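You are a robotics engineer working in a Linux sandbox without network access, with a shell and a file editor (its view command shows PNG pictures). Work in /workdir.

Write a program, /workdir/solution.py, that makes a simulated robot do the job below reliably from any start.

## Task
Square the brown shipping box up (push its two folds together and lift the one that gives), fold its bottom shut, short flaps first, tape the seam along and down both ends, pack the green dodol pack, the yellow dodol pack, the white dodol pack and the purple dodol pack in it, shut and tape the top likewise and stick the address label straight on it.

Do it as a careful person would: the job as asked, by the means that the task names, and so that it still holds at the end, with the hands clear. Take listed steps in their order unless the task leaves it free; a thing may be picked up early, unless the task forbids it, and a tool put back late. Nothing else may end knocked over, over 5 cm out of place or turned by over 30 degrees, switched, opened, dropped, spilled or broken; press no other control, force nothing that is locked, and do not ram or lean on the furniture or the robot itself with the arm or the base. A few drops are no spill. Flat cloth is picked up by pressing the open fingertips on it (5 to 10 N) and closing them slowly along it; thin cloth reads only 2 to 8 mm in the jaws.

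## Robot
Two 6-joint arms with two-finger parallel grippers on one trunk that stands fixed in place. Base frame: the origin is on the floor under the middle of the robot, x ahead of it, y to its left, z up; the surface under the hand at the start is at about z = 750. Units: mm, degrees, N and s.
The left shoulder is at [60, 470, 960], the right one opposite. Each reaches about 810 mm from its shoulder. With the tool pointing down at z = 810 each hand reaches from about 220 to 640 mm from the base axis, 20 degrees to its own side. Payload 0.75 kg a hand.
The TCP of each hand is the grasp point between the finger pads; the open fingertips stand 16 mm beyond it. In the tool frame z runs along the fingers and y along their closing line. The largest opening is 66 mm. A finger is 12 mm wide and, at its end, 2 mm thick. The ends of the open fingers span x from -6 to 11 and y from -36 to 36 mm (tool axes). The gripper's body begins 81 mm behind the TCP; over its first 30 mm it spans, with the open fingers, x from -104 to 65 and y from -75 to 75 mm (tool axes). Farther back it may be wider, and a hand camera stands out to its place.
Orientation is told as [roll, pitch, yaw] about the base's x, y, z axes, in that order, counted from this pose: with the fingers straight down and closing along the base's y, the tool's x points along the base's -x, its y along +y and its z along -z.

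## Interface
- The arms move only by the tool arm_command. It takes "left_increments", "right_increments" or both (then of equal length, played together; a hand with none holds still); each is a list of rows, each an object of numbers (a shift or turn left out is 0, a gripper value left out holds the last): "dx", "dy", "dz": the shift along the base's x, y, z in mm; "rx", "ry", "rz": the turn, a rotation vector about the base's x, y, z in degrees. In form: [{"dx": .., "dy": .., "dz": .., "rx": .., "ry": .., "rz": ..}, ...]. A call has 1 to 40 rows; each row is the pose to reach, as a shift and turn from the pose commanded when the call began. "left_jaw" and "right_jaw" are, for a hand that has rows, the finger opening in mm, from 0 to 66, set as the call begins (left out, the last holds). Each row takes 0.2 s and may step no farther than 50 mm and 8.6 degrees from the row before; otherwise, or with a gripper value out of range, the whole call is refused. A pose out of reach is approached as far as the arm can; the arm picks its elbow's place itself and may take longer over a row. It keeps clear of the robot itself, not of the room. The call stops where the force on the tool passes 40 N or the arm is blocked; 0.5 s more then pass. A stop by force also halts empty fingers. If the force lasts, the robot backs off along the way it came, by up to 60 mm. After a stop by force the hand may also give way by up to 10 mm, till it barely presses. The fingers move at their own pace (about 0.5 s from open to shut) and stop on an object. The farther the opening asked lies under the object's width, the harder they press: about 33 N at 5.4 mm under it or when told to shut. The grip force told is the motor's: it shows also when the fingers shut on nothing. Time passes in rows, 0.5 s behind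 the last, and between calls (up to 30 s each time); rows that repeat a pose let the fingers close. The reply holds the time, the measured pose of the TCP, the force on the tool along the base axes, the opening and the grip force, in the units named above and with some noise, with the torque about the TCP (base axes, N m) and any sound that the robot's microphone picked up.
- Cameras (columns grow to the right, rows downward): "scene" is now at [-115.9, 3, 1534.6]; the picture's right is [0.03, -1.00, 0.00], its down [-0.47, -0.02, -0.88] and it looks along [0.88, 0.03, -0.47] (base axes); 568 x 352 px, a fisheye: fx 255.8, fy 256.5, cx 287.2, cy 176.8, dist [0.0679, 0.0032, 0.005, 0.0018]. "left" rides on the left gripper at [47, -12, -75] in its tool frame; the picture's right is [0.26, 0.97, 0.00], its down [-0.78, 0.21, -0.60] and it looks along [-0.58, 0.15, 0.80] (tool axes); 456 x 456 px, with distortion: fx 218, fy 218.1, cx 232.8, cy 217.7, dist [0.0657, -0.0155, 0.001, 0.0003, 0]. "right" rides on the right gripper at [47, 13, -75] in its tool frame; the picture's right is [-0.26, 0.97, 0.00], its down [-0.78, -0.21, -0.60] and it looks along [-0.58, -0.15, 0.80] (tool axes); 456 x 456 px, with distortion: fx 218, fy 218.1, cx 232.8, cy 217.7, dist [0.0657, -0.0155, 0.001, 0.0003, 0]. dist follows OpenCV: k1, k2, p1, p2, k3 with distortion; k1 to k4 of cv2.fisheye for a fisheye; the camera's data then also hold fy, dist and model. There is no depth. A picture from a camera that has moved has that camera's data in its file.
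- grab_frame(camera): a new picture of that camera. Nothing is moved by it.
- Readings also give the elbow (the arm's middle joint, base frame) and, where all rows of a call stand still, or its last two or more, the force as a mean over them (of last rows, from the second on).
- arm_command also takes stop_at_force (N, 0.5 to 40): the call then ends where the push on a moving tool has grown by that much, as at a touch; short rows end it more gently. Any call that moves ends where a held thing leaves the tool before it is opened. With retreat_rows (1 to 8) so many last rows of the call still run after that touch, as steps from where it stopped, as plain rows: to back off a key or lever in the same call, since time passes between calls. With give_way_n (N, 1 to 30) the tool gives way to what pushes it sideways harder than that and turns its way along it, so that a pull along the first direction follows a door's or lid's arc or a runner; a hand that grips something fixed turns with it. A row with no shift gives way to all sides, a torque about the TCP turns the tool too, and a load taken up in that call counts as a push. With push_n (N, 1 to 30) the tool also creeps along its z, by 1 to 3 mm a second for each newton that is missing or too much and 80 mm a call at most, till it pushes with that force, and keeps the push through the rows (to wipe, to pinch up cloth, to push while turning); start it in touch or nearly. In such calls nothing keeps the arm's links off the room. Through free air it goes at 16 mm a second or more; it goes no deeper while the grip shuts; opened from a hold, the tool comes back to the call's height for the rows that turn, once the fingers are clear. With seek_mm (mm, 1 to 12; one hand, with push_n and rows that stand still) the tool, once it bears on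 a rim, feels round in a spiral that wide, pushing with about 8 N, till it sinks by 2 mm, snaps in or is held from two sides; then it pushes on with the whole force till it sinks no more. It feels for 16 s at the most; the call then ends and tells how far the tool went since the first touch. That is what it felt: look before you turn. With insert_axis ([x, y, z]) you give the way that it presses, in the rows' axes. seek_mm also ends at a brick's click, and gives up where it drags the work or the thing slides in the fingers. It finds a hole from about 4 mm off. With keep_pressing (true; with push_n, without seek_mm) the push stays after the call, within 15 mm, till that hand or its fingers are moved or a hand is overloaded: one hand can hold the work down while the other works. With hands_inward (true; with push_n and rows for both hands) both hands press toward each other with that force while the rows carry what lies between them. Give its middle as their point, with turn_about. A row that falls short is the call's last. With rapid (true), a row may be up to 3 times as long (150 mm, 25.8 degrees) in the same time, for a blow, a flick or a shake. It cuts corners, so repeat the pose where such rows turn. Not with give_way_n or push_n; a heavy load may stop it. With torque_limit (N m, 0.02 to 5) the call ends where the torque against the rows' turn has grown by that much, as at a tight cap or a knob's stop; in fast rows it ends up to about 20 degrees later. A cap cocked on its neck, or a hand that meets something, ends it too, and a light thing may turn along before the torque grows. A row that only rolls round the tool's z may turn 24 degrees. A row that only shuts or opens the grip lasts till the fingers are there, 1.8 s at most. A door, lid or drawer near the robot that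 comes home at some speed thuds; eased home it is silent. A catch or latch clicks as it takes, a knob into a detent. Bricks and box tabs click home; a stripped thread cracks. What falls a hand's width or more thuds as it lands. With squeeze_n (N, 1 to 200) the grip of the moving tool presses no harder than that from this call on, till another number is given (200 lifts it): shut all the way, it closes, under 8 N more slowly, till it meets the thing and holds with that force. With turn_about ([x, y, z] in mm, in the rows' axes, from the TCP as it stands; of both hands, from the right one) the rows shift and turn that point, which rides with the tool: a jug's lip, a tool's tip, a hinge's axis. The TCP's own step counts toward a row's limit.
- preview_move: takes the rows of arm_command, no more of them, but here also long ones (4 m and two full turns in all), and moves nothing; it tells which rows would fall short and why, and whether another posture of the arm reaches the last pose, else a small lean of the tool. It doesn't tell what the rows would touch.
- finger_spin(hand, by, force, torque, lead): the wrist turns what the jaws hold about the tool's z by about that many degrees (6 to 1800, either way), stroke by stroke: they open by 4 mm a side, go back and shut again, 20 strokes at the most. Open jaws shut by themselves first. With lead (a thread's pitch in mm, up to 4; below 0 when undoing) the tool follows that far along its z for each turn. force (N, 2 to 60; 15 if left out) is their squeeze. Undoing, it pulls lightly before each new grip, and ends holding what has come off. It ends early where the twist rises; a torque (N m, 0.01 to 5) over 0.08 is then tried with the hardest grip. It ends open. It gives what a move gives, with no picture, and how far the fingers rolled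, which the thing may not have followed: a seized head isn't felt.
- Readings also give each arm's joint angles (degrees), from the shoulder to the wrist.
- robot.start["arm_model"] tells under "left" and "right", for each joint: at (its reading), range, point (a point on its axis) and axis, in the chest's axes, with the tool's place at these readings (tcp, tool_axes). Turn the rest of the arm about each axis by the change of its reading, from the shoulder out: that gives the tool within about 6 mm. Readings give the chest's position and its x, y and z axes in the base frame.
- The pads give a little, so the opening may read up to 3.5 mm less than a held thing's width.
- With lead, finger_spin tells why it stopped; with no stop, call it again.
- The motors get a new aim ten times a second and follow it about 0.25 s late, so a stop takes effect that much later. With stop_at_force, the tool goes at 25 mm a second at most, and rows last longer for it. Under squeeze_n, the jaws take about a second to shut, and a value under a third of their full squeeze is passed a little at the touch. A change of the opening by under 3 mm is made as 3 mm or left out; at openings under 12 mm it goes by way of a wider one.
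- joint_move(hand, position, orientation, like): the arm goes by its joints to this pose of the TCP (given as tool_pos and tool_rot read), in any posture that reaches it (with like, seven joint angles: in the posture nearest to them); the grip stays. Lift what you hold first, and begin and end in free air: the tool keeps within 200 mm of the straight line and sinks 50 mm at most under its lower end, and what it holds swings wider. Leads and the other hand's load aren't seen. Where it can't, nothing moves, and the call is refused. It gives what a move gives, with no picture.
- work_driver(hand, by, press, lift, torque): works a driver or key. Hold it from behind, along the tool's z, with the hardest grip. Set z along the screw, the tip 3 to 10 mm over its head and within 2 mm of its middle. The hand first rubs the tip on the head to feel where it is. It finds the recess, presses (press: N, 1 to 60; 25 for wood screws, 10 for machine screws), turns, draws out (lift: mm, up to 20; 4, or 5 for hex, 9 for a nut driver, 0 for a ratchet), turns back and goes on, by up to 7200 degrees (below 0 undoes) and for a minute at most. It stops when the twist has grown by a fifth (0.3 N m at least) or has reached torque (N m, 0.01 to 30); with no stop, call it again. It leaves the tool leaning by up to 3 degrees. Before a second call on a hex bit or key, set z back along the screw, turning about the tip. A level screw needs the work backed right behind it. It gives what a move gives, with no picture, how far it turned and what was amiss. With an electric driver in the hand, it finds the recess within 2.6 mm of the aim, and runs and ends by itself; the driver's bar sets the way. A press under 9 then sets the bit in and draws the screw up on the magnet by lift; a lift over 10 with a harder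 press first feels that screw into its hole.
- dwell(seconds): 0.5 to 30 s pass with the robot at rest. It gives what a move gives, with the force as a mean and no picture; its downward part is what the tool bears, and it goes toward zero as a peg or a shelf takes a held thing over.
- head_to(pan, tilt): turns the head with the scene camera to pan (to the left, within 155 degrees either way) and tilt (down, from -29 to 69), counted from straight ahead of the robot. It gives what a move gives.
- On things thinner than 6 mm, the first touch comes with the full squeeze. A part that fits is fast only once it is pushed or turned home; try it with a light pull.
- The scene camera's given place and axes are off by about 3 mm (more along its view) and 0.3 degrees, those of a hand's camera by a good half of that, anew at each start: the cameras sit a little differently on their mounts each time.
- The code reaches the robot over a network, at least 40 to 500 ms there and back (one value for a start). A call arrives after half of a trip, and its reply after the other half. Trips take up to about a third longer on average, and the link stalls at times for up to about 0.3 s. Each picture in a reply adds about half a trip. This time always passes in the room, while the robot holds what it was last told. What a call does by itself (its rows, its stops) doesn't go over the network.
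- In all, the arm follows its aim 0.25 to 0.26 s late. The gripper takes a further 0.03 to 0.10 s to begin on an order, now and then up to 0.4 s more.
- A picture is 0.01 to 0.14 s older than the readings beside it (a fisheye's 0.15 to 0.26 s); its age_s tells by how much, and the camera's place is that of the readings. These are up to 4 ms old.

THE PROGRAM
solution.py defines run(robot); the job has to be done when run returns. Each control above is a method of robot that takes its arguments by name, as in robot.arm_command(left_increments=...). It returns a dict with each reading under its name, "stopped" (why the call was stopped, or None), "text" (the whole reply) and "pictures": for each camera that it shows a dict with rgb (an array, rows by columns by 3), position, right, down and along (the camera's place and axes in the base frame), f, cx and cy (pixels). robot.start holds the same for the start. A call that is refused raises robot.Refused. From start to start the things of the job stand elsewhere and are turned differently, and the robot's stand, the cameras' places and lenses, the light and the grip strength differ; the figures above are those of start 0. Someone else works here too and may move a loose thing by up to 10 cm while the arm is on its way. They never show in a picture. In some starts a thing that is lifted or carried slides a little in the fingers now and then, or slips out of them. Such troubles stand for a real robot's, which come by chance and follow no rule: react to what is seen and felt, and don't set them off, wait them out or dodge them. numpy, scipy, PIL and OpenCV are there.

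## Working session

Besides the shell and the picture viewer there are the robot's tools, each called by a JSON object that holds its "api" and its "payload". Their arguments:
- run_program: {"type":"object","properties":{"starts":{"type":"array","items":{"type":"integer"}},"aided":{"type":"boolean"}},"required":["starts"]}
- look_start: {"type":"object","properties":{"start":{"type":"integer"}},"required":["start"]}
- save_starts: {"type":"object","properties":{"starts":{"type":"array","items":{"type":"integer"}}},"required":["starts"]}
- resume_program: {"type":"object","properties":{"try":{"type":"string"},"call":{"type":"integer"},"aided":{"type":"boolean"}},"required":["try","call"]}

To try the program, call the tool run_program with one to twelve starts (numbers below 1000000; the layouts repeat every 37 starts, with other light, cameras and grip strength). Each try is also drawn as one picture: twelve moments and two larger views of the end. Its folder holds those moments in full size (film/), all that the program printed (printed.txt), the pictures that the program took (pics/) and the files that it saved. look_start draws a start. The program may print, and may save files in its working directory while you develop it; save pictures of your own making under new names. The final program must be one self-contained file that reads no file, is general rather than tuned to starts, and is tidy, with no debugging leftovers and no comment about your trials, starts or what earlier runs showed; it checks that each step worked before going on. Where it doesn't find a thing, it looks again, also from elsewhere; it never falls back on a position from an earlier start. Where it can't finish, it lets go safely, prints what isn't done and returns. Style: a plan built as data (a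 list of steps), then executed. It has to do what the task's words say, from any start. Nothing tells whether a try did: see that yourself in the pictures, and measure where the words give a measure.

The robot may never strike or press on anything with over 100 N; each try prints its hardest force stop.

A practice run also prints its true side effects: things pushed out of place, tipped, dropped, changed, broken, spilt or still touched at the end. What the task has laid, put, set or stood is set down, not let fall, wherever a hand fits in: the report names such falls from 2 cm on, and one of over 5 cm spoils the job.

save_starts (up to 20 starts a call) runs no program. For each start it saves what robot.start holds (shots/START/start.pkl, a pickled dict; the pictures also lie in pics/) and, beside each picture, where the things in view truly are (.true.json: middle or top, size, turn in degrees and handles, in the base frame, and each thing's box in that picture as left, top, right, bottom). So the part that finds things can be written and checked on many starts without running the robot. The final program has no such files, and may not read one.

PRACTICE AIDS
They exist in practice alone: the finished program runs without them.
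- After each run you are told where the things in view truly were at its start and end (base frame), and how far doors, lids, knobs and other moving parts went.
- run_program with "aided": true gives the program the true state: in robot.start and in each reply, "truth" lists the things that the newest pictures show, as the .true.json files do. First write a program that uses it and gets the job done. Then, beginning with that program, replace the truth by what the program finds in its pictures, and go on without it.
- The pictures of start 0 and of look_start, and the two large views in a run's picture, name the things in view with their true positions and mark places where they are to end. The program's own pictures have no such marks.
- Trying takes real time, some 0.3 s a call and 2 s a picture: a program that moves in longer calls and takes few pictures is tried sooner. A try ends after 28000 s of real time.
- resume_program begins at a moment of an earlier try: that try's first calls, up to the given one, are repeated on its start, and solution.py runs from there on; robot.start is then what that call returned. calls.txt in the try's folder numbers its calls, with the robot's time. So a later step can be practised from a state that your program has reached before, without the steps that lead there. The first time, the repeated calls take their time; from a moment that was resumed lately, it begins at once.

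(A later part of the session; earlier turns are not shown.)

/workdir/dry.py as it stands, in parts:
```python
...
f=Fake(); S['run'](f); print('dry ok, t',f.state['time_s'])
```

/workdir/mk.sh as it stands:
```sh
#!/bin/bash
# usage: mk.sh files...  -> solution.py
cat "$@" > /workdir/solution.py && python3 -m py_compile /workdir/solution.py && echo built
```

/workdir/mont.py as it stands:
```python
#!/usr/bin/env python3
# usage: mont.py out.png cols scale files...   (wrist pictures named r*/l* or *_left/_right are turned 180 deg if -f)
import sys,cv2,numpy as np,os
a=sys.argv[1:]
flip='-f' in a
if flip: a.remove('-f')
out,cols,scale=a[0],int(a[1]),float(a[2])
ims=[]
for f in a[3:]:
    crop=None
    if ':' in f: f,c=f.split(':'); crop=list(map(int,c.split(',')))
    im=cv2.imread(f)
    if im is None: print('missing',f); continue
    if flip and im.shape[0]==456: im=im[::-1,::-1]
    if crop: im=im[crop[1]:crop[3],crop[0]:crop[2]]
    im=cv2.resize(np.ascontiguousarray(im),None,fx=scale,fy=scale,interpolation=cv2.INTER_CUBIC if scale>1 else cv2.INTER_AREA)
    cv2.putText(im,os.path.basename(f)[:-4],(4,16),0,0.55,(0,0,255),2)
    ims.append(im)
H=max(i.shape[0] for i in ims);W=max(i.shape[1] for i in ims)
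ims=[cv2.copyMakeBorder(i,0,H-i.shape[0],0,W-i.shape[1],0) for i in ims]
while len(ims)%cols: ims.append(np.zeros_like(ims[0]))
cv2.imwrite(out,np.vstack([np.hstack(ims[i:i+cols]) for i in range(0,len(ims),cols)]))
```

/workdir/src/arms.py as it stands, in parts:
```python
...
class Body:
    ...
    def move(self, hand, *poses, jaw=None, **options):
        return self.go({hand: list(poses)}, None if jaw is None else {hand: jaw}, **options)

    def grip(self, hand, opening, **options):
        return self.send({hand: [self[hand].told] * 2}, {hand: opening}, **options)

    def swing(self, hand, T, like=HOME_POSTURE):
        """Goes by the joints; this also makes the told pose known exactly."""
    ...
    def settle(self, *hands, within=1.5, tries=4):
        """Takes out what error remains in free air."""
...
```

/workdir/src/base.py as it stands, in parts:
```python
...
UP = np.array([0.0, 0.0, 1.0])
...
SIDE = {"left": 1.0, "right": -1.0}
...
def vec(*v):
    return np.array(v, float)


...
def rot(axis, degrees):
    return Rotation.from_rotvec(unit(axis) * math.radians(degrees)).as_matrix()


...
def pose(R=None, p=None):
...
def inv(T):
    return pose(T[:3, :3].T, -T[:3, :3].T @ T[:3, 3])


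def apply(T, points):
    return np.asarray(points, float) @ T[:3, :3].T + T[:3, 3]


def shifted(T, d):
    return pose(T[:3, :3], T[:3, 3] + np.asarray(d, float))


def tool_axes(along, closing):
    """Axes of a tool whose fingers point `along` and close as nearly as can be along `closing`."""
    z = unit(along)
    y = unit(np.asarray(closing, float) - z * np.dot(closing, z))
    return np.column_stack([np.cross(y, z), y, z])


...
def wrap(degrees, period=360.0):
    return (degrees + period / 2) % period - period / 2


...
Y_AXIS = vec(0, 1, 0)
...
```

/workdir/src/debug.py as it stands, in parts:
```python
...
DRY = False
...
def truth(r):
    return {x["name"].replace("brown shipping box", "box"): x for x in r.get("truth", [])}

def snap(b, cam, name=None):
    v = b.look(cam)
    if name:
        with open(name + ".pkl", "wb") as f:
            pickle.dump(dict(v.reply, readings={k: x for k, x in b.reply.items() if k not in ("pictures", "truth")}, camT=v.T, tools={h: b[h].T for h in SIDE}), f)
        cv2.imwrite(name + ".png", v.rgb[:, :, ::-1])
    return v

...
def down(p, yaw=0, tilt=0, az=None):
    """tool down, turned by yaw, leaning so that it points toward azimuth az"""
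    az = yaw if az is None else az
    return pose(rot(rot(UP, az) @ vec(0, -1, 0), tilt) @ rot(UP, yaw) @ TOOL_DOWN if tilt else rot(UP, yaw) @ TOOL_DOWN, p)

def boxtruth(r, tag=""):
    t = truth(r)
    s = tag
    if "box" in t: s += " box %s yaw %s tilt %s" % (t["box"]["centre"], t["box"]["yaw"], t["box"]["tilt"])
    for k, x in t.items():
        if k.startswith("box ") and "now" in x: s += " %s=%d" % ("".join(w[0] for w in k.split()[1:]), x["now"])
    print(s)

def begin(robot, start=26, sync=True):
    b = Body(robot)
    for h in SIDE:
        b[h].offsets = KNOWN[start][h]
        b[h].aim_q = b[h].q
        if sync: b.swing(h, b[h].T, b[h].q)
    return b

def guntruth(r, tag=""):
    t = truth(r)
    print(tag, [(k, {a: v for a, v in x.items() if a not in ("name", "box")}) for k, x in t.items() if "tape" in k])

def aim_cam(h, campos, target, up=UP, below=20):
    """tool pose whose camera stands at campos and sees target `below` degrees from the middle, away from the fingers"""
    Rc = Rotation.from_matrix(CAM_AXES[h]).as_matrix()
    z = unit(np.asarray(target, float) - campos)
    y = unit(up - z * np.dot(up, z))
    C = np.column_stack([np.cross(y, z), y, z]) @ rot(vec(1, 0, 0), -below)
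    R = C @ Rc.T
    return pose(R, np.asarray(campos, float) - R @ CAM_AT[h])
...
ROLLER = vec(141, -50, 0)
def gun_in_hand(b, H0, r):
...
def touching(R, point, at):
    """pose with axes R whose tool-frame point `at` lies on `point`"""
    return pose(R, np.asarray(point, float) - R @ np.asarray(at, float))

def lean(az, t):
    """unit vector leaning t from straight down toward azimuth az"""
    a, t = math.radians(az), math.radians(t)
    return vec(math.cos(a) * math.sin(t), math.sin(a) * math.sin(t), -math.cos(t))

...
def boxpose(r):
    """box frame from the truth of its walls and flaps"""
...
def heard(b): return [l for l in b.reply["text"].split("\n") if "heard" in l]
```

View /workdir/runs/031_start26/film.png

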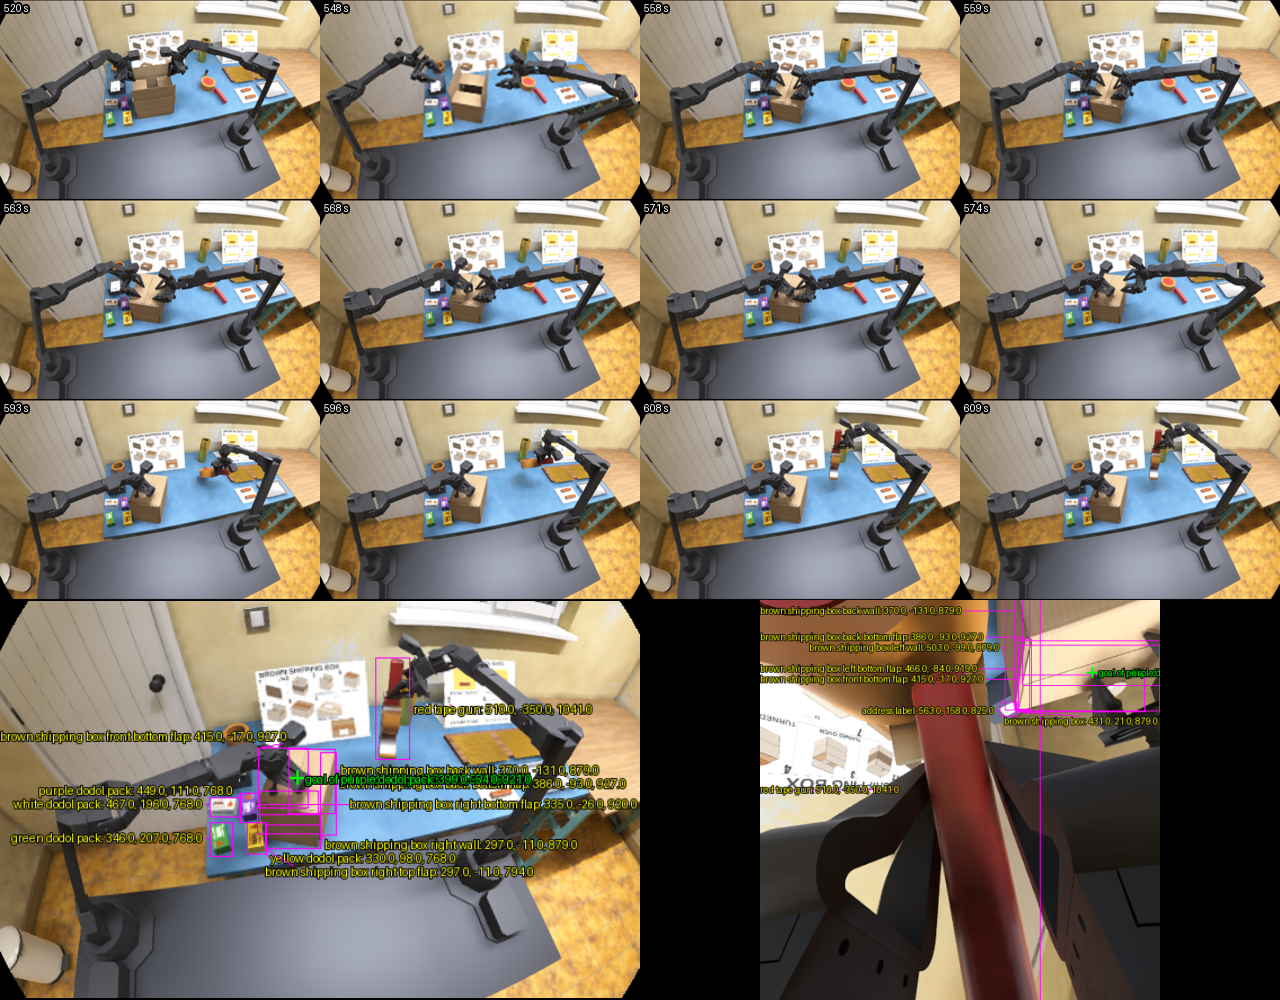

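```bash
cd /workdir
cat > exp/e25.py <<'EOF'

def run(robot):
    b = begin(robot, sync=False)
    R, L = b["right"], b["left"]
    R.load = (0.4, vec(50, 0, 45))
    r = snap(b, "scene", "s0").reply; B = boxpose(r); boxtruth(r)
    S = pose(rot(UP, wrap(math.degrees(math.atan2(B[1, 0], B[0, 0])), 180)), (B[0, 3], B[1, 3], 930.5))
    G = pose(rot(UP, 10), (459, -498, 779))
    H = gun_in_hand(b, inv(G @ down((-52, -18, -4), 0, 38) @ pose(rot(UP, 180))) @ G, r)
    R.tip = apply(H, ROLLER)
    b.swing("right", R.T, R.q)
    def finger(h, x, y, z, tilt, turn=0, roll=0, which=0):
        s = SIDE[h]
        M = rot(UP, turn) @ rot(vec(0, 1, 0), roll) @ tool_axes(lean(-90 * s, tilt), (s, 0, 0))
        return S @ touching(M, (x, y, z), (11, which * s * 34, 16))
    def at(x, z, tilt=0, y=0, f=(0, 0)):
        M = rot(Y_AXIS, -tilt) @ np.column_stack([(0, 0, -1), (1, 0, 0), (0, -1, 0)])
        return S @ pose(M, vec(x, y, z) - M @ ROLLER) @ inv(H), S[:3, :3] @ vec(f[0], 0, f[1])
    def step(tag, *poses, **kw):
        b.move("right", *poses, **dict(dict(step=6, turn=3, hold=2), **kw))
        print(tag, "roller", apply(inv(S) @ R.T @ H, ROLLER), "F", S[:3, :3].T @ R.force, heard(b))
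        v = snap(b, "scene", tag); boxtruth(v.reply)
        if not DRY and "red tape gun" in truth(v.reply): gun_in_hand(b, H, v.reply)
    b.move("right", at(150, 10, 0, -130), at(150, -20, 0, 0), at(145, -58), turn=5); b.settle("right")
    r = snap(b, "scene", "s2").reply
    if not DRY and "red tape gun" in truth(r): H = gun_in_hand(b, H, r)
    step("touch", at(130, -58), at(126, -58), at(126, -58, f=(-7, 0)))
    step("up", at(126, -12, f=(-7, 0)))
    step("edge", at(126, -2, f=(-5, 0)), at(122, 8, f=(-4, -4)), at(113, 12.5, f=(-2, -6)), at(100, 12.5, 3, f=(-1, -8)))
    step("top", at(35, 12.5, 10, f=(-1, -8)))
    L.tip = vec(11, 0, 16)
    b.swing("left", finger("left", -11, 31, 3, 35, 62, 0, 1), L.q)
    b.move("left", finger("left", -11, 31, 15, 35, 62, 0, 1), finger("left", -10, 58, 18, 45), finger("left", -10, 58, 0, 45), (finger("left", -10, 58, 0, 45), -12 * UP), step=10)
    boxtruth(snap(b, "scene", "side").reply)
    step("top2", at(-40, 12.5, 35, f=(-1, -8)), at(-100, 12.5, 52, f=(-1, -8)))
    step("edge2", at(-113, 12.5, 52, f=(0, -6)), at(-122, 9, 54, f=(2, -4)), at(-126, -2, 55, f=(5, -1)), at(-126, -12, 55, f=(6, 0)))
    step("wall", at(-126, -62, 55, f=(6, 0)))
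    step("t40", at(-126, -62, 40, f=(5, 0)))
    step("t30", at(-128, -62, 30, f=(5, 0)))
    step("t20", at(-133, -62, 20, f=(5, 0)))
    step("away", at(-160, -62, 20), at(-165, 20, 20, -60))
EOF
./mk.sh src/base.py src/cam.py src/boxmodel.py src/arms.py src/debug.py exp/e25.py; python3 dry.py runs/031_start26/s3.pkl 2>&1 | grep -v "^ box" | tail -30
```

```text
built
box at [400.4 -55.  879. ] x [0.92, -0.39, 0.0] z [0.0, 0.0, -1.0] n 10 err 1.2
in hand [-2.2  9.7 -1.4 -0.3 -0.1  1.1] 0.4
touch roller [ 79.2  25.6 -22.2] F [8.  3.6 0.5] []
up roller [79.1 25.   6.1] F [8.  3.6 0.5] []
edge roller [94.1  3.3 31.6] F [8.  3.6 0.5] []
top roller [27.4  2.8 28.3] F [8.  3.6 0.5] []
top2 roller [-112.9    3.7   12.4] F [8.  3.6 0.5] []
edge2 roller [-91.8  -0.9   1.2] F [8.  3.6 0.5] []
wall roller [-93.5   0.6 -50. ] F [8.  3.6 0.5] []
t40 roller [-93.8   1.6 -34. ] F [8.  3.6 0.5] []
t30 roller [-94.7   1.5 -35.3] F [8.  3.6 0.5] []
t20 roller [-99.8   3.8 -34.5] F [8.  3.6 0.5] []
away roller [-166.3  -52.3   50.3] F [8.  3.6 0.5] []
dry ok, t 660.8
```

{"api": "resume_program", "payload": {"try": "031_start26", "call": 181, "aided": true}}

```text
start 26: the program ran to its end; ended at 675 s after 34 calls; force stops 0; side effects: order front bottom is still touched; order gun is still touched; picture: runs/032_start26/film.png
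truly, at the start (base frame, mm): brown shipping box middle [440.0, -97.0, 752.0], turned -90.0 degrees; green dodol pack middle [346.0, 207.0, 768.0], turned -170.0 degrees; brown shipping box inside top [398.0, -97.0, 833.0], turned -90.0 degrees; yellow dodol pack middle [330.0, 98.0, 768.0], turned 0.0 degrees; white dodol pack middle [467.0, 196.0, 768.0], turned -100.0 degrees; purple dodol pack middle [448.0, 98.0, 768.0], turned 6.0 degrees; address label middle [563.0, 158.0, 825.0], turned -90.0 degrees; brown shipping box left bottom flap middle [355.0, -67.0, 758.0], turned to 0.0 degrees (shut 90.0, open 0.0); brown shipping box front bottom flap middle [351.0, -97.0, 752.0], turned to 0.0 degrees (shut 90.0, open 0.0); brown shipping box left wall middle [440.0, -67.0, 758.0], turned to 2.0 degrees (shut 90.0, open 0.0); brown shipping box back bottom flap middle [351.0, -257.0, 761.0], turned to 0.0 degrees (shut 90.0, open 0.0); brown shipping box back wall middle [440.0, -257.0, 761.0], turned to 178.0 degrees (shut 90.0, open 0.0); brown shipping box left top flap middle [525.0, -67.0, 758.0], turned to 0.0 degrees (shut 90.0, open 0.0); brown shipping box front top flap middle [529.0, -97.0, 752.0], turned to 0.0 degrees (shut 90.0, open 0.0); brown shipping box back top flap middle [529.0, -257.0, 761.0], turned to 0.0 degrees (shut 90.0, open 0.0); label feeder middle [601.0, 158.0, 787.0], turned -90.0 degrees
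truly, at the end (base frame, mm): brown shipping box middle [462.0, 12.0, 879.0], turned 161.0 degrees; green dodol pack middle [346.0, 207.0, 768.0], turned -170.0 degrees; brown shipping box inside top [435.0, -65.0, 921.0], turned 161.0 degrees; yellow dodol pack middle [330.0, 98.0, 768.0], turned 0.0 degrees; white dodol pack middle [467.0, 196.0, 768.0], turned -100.0 degrees; purple dodol pack middle [449.0, 111.0, 768.0], turned 2.0 degrees; address label middle [563.0, 158.0, 825.0], turned -90.0 degrees; brown shipping box front bottom flap middle [449.0, -27.0, 927.0], turned to 90.5 degrees (shut 90.0, open 0.0); red tape gun middle [218.0, -44.0, 1106.0], turned -23.0 degrees; brown shipping box back bottom flap middle [422.0, -105.0, 927.0], turned to 90.5 degrees (shut 90.0, open 0.0); brown shipping box right wall middle [330.0, -29.0, 879.0], turned to 90.1 degrees (shut 90.0, open 0.0); brown shipping box right top flap middle [330.0, -29.0, 794.0], turned to 0.0 degrees (shut 90.0, open 0.0); label feeder middle [601.0, 158.0, 787.0], turned -90.0 degrees
truly, parts that move: brown shipping box left bottom flap turns from 90 (shut) to 0 (open) degrees: 0 at the start, 0 to 96.1 on the way, 96.1 at the end; brown shipping box front bottom flap turns from 90 (shut) to 0 (open) degrees: 0 at the start, 0 to 90.5 on the way, 90.5 at the end; brown shipping box left wall turns from 90 (shut) to 0 (open) degrees: 2 at the start, 2 to 91.1 on the way, 90.1 at the end; brown shipping box back bottom flap turns from 90 (shut) to 0 (open) degrees: 0 at the start, 0 to 90.6 on the way, 90.5 at the end; brown shipping box back wall turns from 90 (shut) to 0 (open) degrees: 178 at the start, 88.9 to 178 on the way, 89.9 at the end; brown shipping box left top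 flap turns from 90 (shut) to 0 (open) degrees: 0 at the start, 0 to 0 on the way, -0 at the end; brown shipping box front top flap turns from 90 (shut) to 0 (open) degrees: 0 at the start, 0 to 0 on the way, 0 at the end; brown shipping box back top flap turns from 90 (shut) to 0 (open) degrees: 0 at the start, -0.4 to 3.4 on the way, 0.3 at the end
 n 9 err 1.4
 box [431.0, 21.0, 879.0] yaw 157.0 tilt 90 bbf=89 fbf=89 rbf=94 lbf=96 bw=89 rw=91 lw=91 rtf=0
in hand [-2.1  9.5 -1.4 -1.  -0.1  0.9] 0.4
in hand [ 0.1  0.   1.9  1.2 -0.  -0. ] 0.3
touch roller [106.2  12.8 -56.4] F [14.9 13.3 -2.2] []
 box [431.0, 21.0, 879.0] yaw 157.0 tilt 90 fbf=90 bbf=89 rbf=94 lbf=96 bw=88 rw=91 lw=91 rtf=0
in hand [ 1.3  0.5  0.8  0.4  0.9 -5.5] 1.6
up roller [103.8  14.7  -8.7] F [ -6.2 -14.4 -13.2] ['heard: rip']
 box [431.0, 21.0, 879.0] yaw 157.0 tilt 90 fbf=90 bbf=89 rbf=94 lbf=96 bw=88 rw=91 lw=91 rtf=0
in hand [ 1.6  0.8  0.8  1.1  1.  -6.1] 1.8
edge roller [106.3  -0.8   6.5] F [ 7.7  7.  -1.5] ['heard: rip']
 box [431.0, 21.0, 879.0] yaw 157.0 tilt 90 fbf=90 bbf=90 rbf=94 lbf=96 bw=88 rw=91 lw=91 rtf=0
in hand [-1.6  1.6  1.3  0.5  0.6 -3.7] 1.1
top roller [29.6  1.8 11.8] F [ 7.  12.9  5.4] ['heard: rip, rip']
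 box [430.0, 21.0, 879.0] yaw 157.0 tilt 90 bbf=90 fbf=90 rbf=94 lbf=96 bw=89 rw=90 lw=90 rtf=0
in hand [-0.1  1.  -0.   1.7 -0.2 -0. ] 0.2
 box [430.0, 21.0, 879.0] yaw 157.0 tilt 90 fbf=90 rbf=94 lbf=96 bbf=90 rw=90 lw=90 bw=89 rtf=0
top2 roller [-109.1    0.5    8.5] F [ 7.4 -9.9 -3.9] ['heard: rip']
 box [430.0, 21.0, 879.0] yaw 157.0 tilt 90 fbf=90 lbf=96 bbf=90 rw=90 lw=90 bw=89 ltf=0 btf=1
in hand [ 0.  -1.2  1.7 -0.7  0.2 -0.6] 0.2
edge2 roller [-103.     2.2    4.5] F [-6.8  0.8  7.7] []
 box [443.0, 19.0, 879.0] yaw 159.0 tilt 90 fbf=90 bbf=90 lbf=96 rw=90 bw=89 lw=90 rtf=0 ltf=0 btf=0
in hand [-0.1 -1.   1.8 -1.4 -0.2  0.5] 0.2
wall roller [-97.2  -2.  -57.1] F [-1.3  1.8 -0.1] []
 box [462.0, 12.0, 879.0] yaw 161.0 tilt 90 fbf=90 bbf=90 rw=90 lbf=96 bw=89 rtf=0 lw=90 btf=0
in hand [ 3.6 -1.8  1.2 -0.9 -1.1  2.2] 0.7
t40 roller [-97.8  -4.4 -59. ] F [-3.2  9.8 -5.5] []
 box [462.0, 12.0, 879.0] yaw 161.0 tilt 90 fbf=90 bbf=90 rw=90 lbf=96 bw=89 lw=90 btf=0 ltf=0
in hand [ 3.6 -1.2  1.6 -0.5 -1.   2. ] 0.7
t30 roller [-97.6  -4.2 -60.7] F [-3.   9.  -5.8] []
 box [462.0, 12.0, 879.0] yaw 161.0 tilt 90 fbf=90 bbf=90 lbf=96 bw=89 rtf=0 lw=90 btf=0 ltf=0
in hand [ 1.9 -1.1  1.2 -0.5 -0.8  2. ] 0.6
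t20 roller [-105.7   -2.8  -58.1] F [-3.2  8.2 -3.8] []
 box [462.0, 12.0, 879.0] yaw 161.0 tilt 90 fbf=90 bbf=90 rw=90 lbf=96 bw=89 rtf=0 lw=90 btf=0
in hand [ 0.6 -0.7  1.2  0.1 -1.   1. ] 0.7
away roller [-169.3  -58.6   26. ] F [-0.4  2.3 -8.6] ['heard: snap']
 box [462.0, 12.0, 879.0] yaw 161.0 tilt 90 fbf=90 bbf=90 rw=90 lbf=96 bw=89 rtf=0 lw=90 ltf=0
in hand [ 1.2 -1.2  1.4  0.  -0.8  1. ] 0.6
```

```bash
cd /workdir/runs/032_start26; python3 ../../mont.py /workdir/v/a.png 4 2.2 touch.png:200,40,380,260 up.png:200,40,380,260 edge.png:200,40,380,260 top.png:200,40,380,260 side.png:200,40,380,260 top2.png:200,40,380,260 edge2.png:200,40,380,260 wall.png:200,40,380,260 t40.png:200,40,380,260 t30.png:200,40,380,260 t20.png:200,40,380,260 away.png:200,40,380,260
```

```text
(no output)
```

View /workdir/v/a.png

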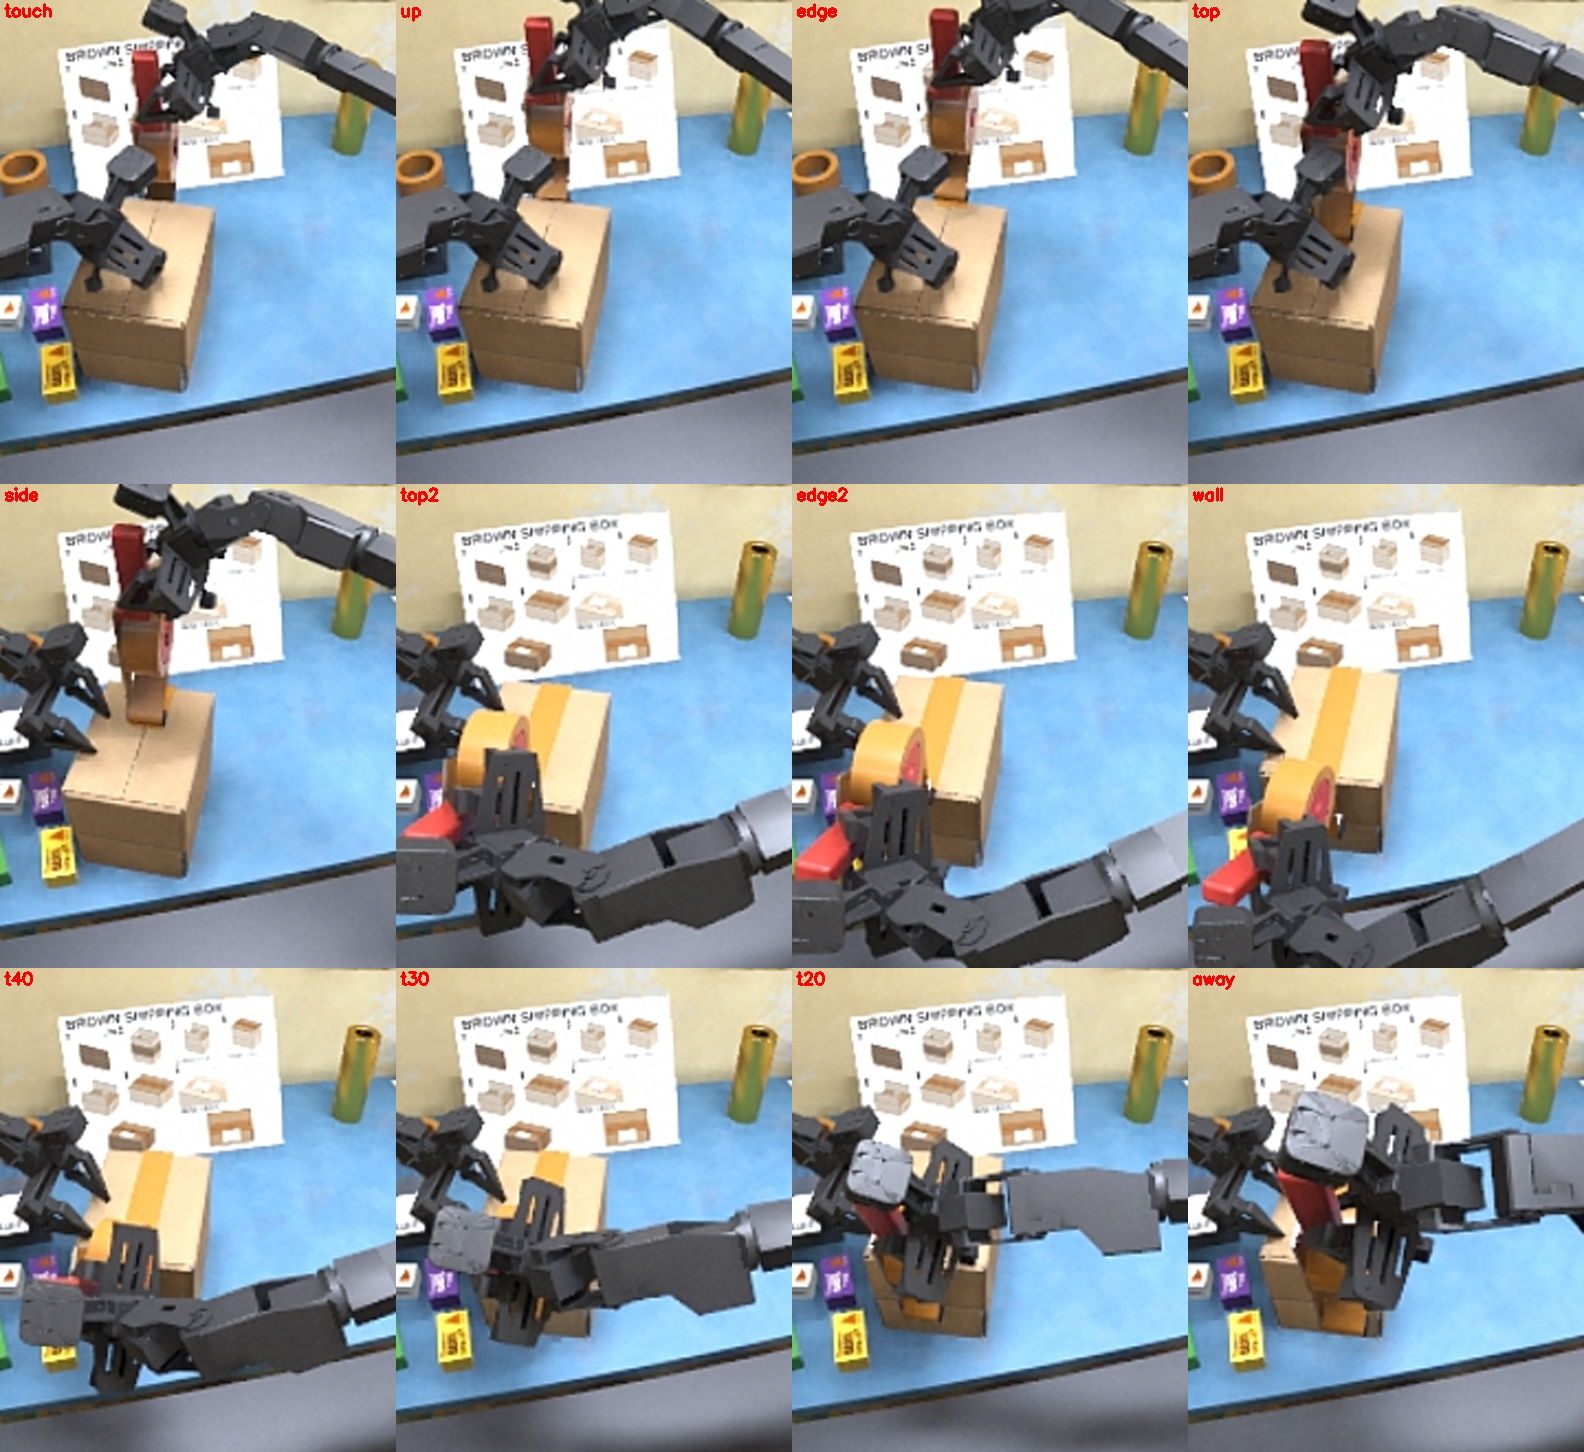

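View /workdir/runs/032_start26/film.png

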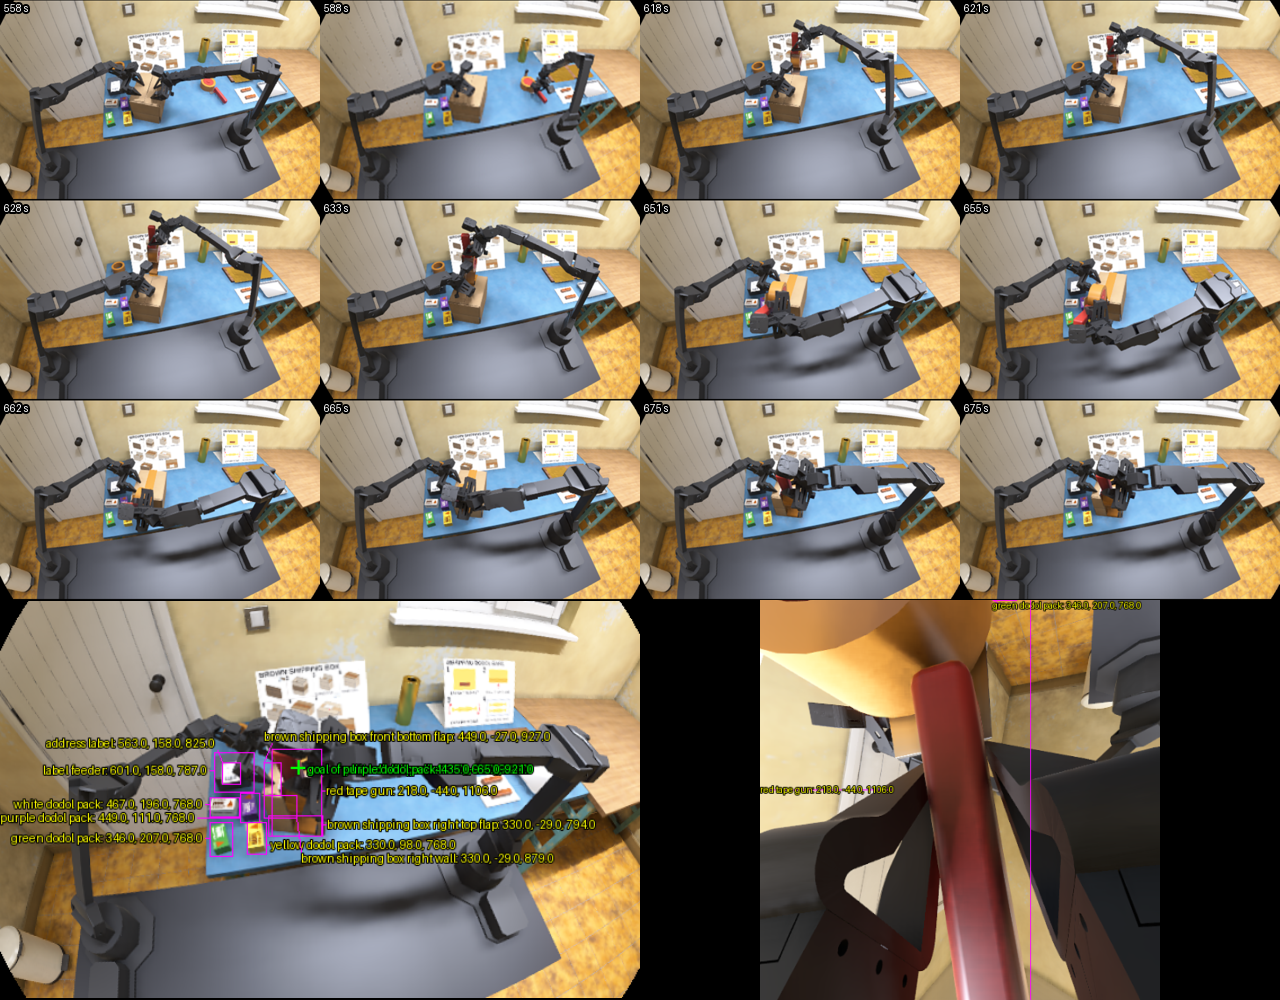

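```bash
cd /workdir
cat > exp/e26.py <<'EOF'

def run(robot):
    b = begin(robot, sync=False)
    R, L = b["right"], b["left"]
    R.load = (0.4, vec(50, 0, 45))
    r = snap(b, "scene", "s0").reply; B = boxpose(r); boxtruth(r)
    S = pose(rot(UP, wrap(math.degrees(math.atan2(B[1, 0], B[0, 0])), 180)), (B[0, 3], B[1, 3], 930.5))
    G = pose(rot(UP, 10), (459, -498, 779))
    H0 = inv(G @ down((-52, -18, -4), 0, 38) @ pose(rot(UP, 180))) @ G
    H = gun_in_hand(b, H0, r)
    b.swing("right", R.T, R.q)
    b.swing("left", shifted(L.T, (0, 0, 8)), L.q)
    b.move("left", shifted(L.aim, (-20, 100, 100)))
    grasp = G @ down((-58, -18, 0), 180)
    turn = 238
    def held(p, yaw, at): M = rot(UP, yaw) @ rot(Y_AXIS, p) @ H0[:3, :3].T; return pose(M, at)
    path = [shifted(grasp, (0, 0, 70)), grasp] + [shifted(grasp, G[:3, :3] @ vec(193 * (1 - math.cos(a)), 0, 193 * math.sin(a))) for a in (0.25, 0.5, 0.75)] + [held(38, 10 + turn * t, (450, -500 + 80 * t, 1000 + 50 * t)) for t in np.linspace(0, 1, 6)] + [held(85, 10 + turn, (500, -330, 1100))]
    b.move("right", shifted(R.aim, (60, -200, 0)), *path[:4:-1], step=25)
    if not DRY: gun_in_hand(b, H, snap(b, "scene", "s1").reply)
    b.move("right", path[4], step=12); b.settle("right")
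    b.move("right", path[3], step=10); guntruth(snap(b, "scene").reply)
    R.load = (0.25, vec(50, 0, 45))
    b.move("right", path[2], path[1], step=10); guntruth(snap(b, "scene").reply)
    R.load = (0, vec(0, 0, 0))
    b.move("right", path[1], hold=2); guntruth(snap(b, "scene").reply)
    b.grip("right", 46); b.move("right", path[0], shifted(path[0], (0, 0, 100))); guntruth(snap(b, "scene", "s2").reply)
    T = aim_cam("right", apply(S, (190, -40, 80)), apply(S, (113, 0, -40)), up=S[:3, 0] * -1 + UP, below=-10)
    b.swing("right", T); snap(b, "right", "far")
    b.move("right", shifted(T, (0, -50, 100)))
    T = aim_cam("right", apply(S, (-210, -40, 60)), apply(S, (-113, 0, -40)), up=S[:3, 0] + UP, below=-10)
    b.swing("right", shifted(T, (0, -50, 100))); b.move("right", T); snap(b, "right", "near")
    b.move("right", shifted(T, (0, -150, 100))); snap(b, "scene", "s3")
EOF
./mk.sh src/base.py src/cam.py src/boxmodel.py src/arms.py src/debug.py exp/e26.py; python3 dry.py runs/032_start26/away.pkl 2>&1 | grep -v "^ box" | cut -c1-200 | tail -30; cat dry.py
```

```text
built
box at [435.5 -65.5 879. ] x [0.95, -0.33, 0.0] z [0.0, 0.0, -1.0] n 9 err 0.2
in hand [-0.8  8.4  2.1 -0.  -0.9  1.9] 0.6
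 [('red tape gun', {'centre': [218.0, -44.0, 1106.0], 'size': [307.0, 125.0, 58.0], 'yaw': -23.0, 'tilt': 89, 'foot_top_z': [940.0, 1271.0], 'handles': [[176.0, -26.0, 1189.0]]})]
 [('red tape gun', {'centre': [218.0, -44.0, 1106.0], 'size': [307.0, 125.0, 58.0], 'yaw': -23.0, 'tilt': 89, 'foot_top_z': [940.0, 1271.0], 'handles': [[176.0, -26.0, 1189.0]]})]
 [('red tape gun', {'centre': [218.0, -44.0, 1106.0], 'size': [307.0, 125.0, 58.0], 'yaw': -23.0, 'tilt': 89, 'foot_top_z': [940.0, 1271.0], 'handles': [[176.0, -26.0, 1189.0]]})]
 [('red tape gun', {'centre': [218.0, -44.0, 1106.0], 'size': [307.0, 125.0, 58.0], 'yaw': -23.0, 'tilt': 89, 'foot_top_z': [940.0, 1271.0], 'handles': [[176.0, -26.0, 1189.0]]})]
dry ok, t 713.8000000000001
#!/usr/bin/env python3
# dry.py state.pkl [solution.py]: runs the program on a purely kinematic robot (pictures and truth frozen) to check reach
import sys,pickle,os,runpy,numpy as np
S=runpy.run_path(os.path.abspath(sys.argv[2] if len(sys.argv)>2 else '/workdir/solution.py'))
globals().update({k:v for k,v in S.items() if not k.startswith('__')})
r=pickle.load(open(sys.argv[1],'rb'))
class Fake:
    class Refused(Exception): pass
    def __init__(s):
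        s.frame=r; s.state=dict(r.get('readings',r)); s.start=dict(s.state); s.state['stopped']=None
        s.T={h:read_pose(s.state,h) for h in SIDE}; s.q={h:read_joints(s.state,h) for h in SIDE}
    def out(s,dt):
        s.state['time_s']+=dt
        for h in SIDE:
            s.state[h+'_tool_pos']=list(s.T[h][:3,3]); s.state[h+'_tool_rot']=euler(s.T[h]); s.state[h+'_joint angles']=list(np.insert(s.q[h],2,0))
        return dict(s.state)
    def arm_command(s,**a):
        n=0
        for h in SIDE:
            A=s.T[h]
            for row in a.get(h+'_increments',[]):
                s.T[h]=pose(from_rotvec([row[k] for k in('rx','ry','rz')])@A[:3,:3],A[:3,3]+[row[k] for k in('dx','dy','dz')])
                s.q[h]=nearest_posture(h,s.T[h],s.q[h]); n=len(a[h+'_increments'])
            if h+'_jaw' in a: s.state[h+'_gripper_width']=a[h+'_jaw']
        return s.out(0.7+0.2*n)
    def joint_move(s,hand,position,orientation,like):
        s.T[hand]=read_pose({hand+'_tool_pos':position,hand+'_tool_rot':orientation},hand); s.q[hand]=nearest_posture(hand,s.T[hand],np.delete(like,2)); return s.out(2)
    def head_to(s,**a): return s.out(1)
    def dwell(s,seconds): return s.out(seconds)
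    def grab_frame(s,camera): return dict(s.frame,pictures={camera:list(s.frame['pictures'].values())[0]})
os.makedirs('/tmp/dry',exist_ok=True); os.chdir('/tmp/dry')
g=S['run'].__globals__
g['DRY']=True
g['Body'].settle=lambda *a,**k:None
for n in ('show','boxtruth'): g[n]=lambda *a,**k:None
f=Fake(); S['run'](f); print('dry ok, t',f.state['time_s'])
```

{"api": "resume_program", "payload": {"try": "032_start26", "call": 215, "aided": true}}

```text
start 26: the program ran to its end; ended at 729 s after 29 calls; force stops 0; side effects: none; picture: runs/033_start26/film.png
truly, at the start (base frame, mm): brown shipping box middle [440.0, -97.0, 752.0], turned -90.0 degrees; green dodol pack middle [346.0, 207.0, 768.0], turned -170.0 degrees; brown shipping box inside top [398.0, -97.0, 833.0], turned -90.0 degrees; yellow dodol pack middle [330.0, 98.0, 768.0], turned 0.0 degrees; white dodol pack middle [467.0, 196.0, 768.0], turned -100.0 degrees; purple dodol pack middle [448.0, 98.0, 768.0], turned 6.0 degrees; address label middle [563.0, 158.0, 825.0], turned -90.0 degrees; brown shipping box left bottom flap middle [355.0, -67.0, 758.0], turned to 0.0 degrees (shut 90.0, open 0.0); brown shipping box front bottom flap middle [351.0, -97.0, 752.0], turned to 0.0 degrees (shut 90.0, open 0.0); brown shipping box left wall middle [440.0, -67.0, 758.0], turned to 2.0 degrees (shut 90.0, open 0.0); brown shipping box back bottom flap middle [351.0, -257.0, 761.0], turned to 0.0 degrees (shut 90.0, open 0.0); brown shipping box back wall middle [440.0, -257.0, 761.0], turned to 178.0 degrees (shut 90.0, open 0.0); brown shipping box left top flap middle [525.0, -67.0, 758.0], turned to 0.0 degrees (shut 90.0, open 0.0); brown shipping box front top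 flap middle [529.0, -97.0, 752.0], turned to 0.0 degrees (shut 90.0, open 0.0); brown shipping box back top flap middle [529.0, -257.0, 761.0], turned to 0.0 degrees (shut 90.0, open 0.0); label feeder middle [601.0, 158.0, 787.0], turned -90.0 degrees
truly, at the end (base frame, mm): brown shipping box middle [462.0, 12.0, 879.0], turned 161.0 degrees; green dodol pack middle [346.0, 207.0, 768.0], turned -170.0 degrees; brown shipping box inside top [435.0, -65.0, 921.0], turned 161.0 degrees; yellow dodol pack middle [330.0, 98.0, 768.0], turned 0.0 degrees; white dodol pack middle [467.0, 196.0, 768.0], turned -100.0 degrees; purple dodol pack middle [449.0, 111.0, 768.0], turned 2.0 degrees; address label middle [563.0, 158.0, 825.0], turned -90.0 degrees; brown shipping box back bottom flap middle [422.0, -105.0, 927.0], turned to 90.5 degrees (shut 90.0, open 0.0); brown shipping box right bottom flap middle [368.0, -42.0, 920.0], turned to 94.4 degrees (shut 90.0, open 0.0); brown shipping box back wall middle [409.0, -143.0, 879.0], turned to 89.9 degrees (shut 90.0, open 0.0); brown shipping box front bottom flap middle [449.0, -27.0, 927.0], turned to 90.5 degrees (shut 90.0, open 0.0); brown shipping box right wall middle [330.0, -29.0, 879.0], turned to 90.1 degrees (shut 90.0, open 0.0); brown shipping box back top flap middle [409.0, -143.0, 790.0], turned to 0.3 degrees (shut 90.0, open 0.0); brown shipping box right top flap middle [330.0, -29.0, 794.0], turned to 0.0 degrees (shut 90.0, open 0.0); label feeder middle [601.0, 158.0, 787.0], turned -90.0 degrees; red tape gun middle [457.0, -502.0, 779.0], turned 10.0 degrees
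truly, parts that move: brown shipping box left bottom flap turns from 90 (shut) to 0 (open) degrees: 0 at the start, 0 to 96.1 on the way, 96.1 at the end; brown shipping box front bottom flap turns from 90 (shut) to 0 (open) degrees: 0 at the start, 0 to 90.5 on the way, 90.5 at the end; brown shipping box left wall turns from 90 (shut) to 0 (open) degrees: 2 at the start, 2 to 91.1 on the way, 90.1 at the end; brown shipping box back bottom flap turns from 90 (shut) to 0 (open) degrees: 0 at the start, 0 to 90.5 on the way, 90.5 at the end; brown shipping box back wall turns from 90 (shut) to 0 (open) degrees: 178 at the start, 88.9 to 178 on the way, 89.9 at the end; brown shipping box left top flap turns from 90 (shut) to 0 (open) degrees: 0 at the start, 0 to 0 on the way, -0 at the end; brown shipping box front top flap turns from 90 (shut) to 0 (open) degrees: 0 at the start, 0 to 0 on the way, 0 at the end; brown shipping box back top flap turns from 90 (shut) to 0 (open) degrees: 0 at the start, 0 to 0.3 on the way, 0.3 at the end
box at [435.5 -65.5 879. ] x [0.95, -0.33, 0.0] z [0.0, 0.0, -1.0] n 9 err 0.2
 box [462.0, 12.0, 879.0] yaw 161.0 tilt 90 fbf=90 rbf=94 bbf=90 rw=90 lbf=96 bw=89 rtf=0 lw=90
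in hand [-1.1  8.4  1.7 -0.8 -1.3  2.1] 0.9
in hand [-2.1  1.4  0.6  3.3  0.2 -1.3] 0.4
 [('red tape gun', {'centre': [481.0, -497.0, 848.0], 'size': [307.0, 125.0, 58.0], 'yaw': 10.0, 'tilt': 31, 'foot_top_z': [744.0, 953.0], 'handles': [[405.0, -528.0, 896.0]]})]
 [('red tape gun', {'centre': [458.0, -501.0, 781.0], 'size': [307.0, 125.0, 58.0], 'yaw': 10.0, 'tilt': 2, 'foot_top_z': [748.0, 814.0], 'handles': [[368.0, -533.0, 783.0]]})]
 [('red tape gun', {'centre': [457.0, -501.0, 780.0], 'size': [307.0, 125.0, 58.0], 'yaw': 10.0, 'tilt': 1, 'foot_top_z': [748.0, 813.0], 'handles': [[368.0, -534.0, 782.0]]})]
 [('red tape gun', {'centre': [457.0, -502.0, 779.0], 'size': [307.0, 125.0, 58.0], 'yaw': 10.0, 'tilt': 0, 'foot_top_z': [750.0, 808.0], 'handles': [[367.0, -535.0, 779.0]]})]
```

```bash
cd /workdir/runs/033_start26; tail -1 calls.txt; python3 ../../mont.py /workdir/v/a.png 3 1.2 far.png near.png s3.png:150,0,530,352
```

```text
244 728.7 s grab_frame
```

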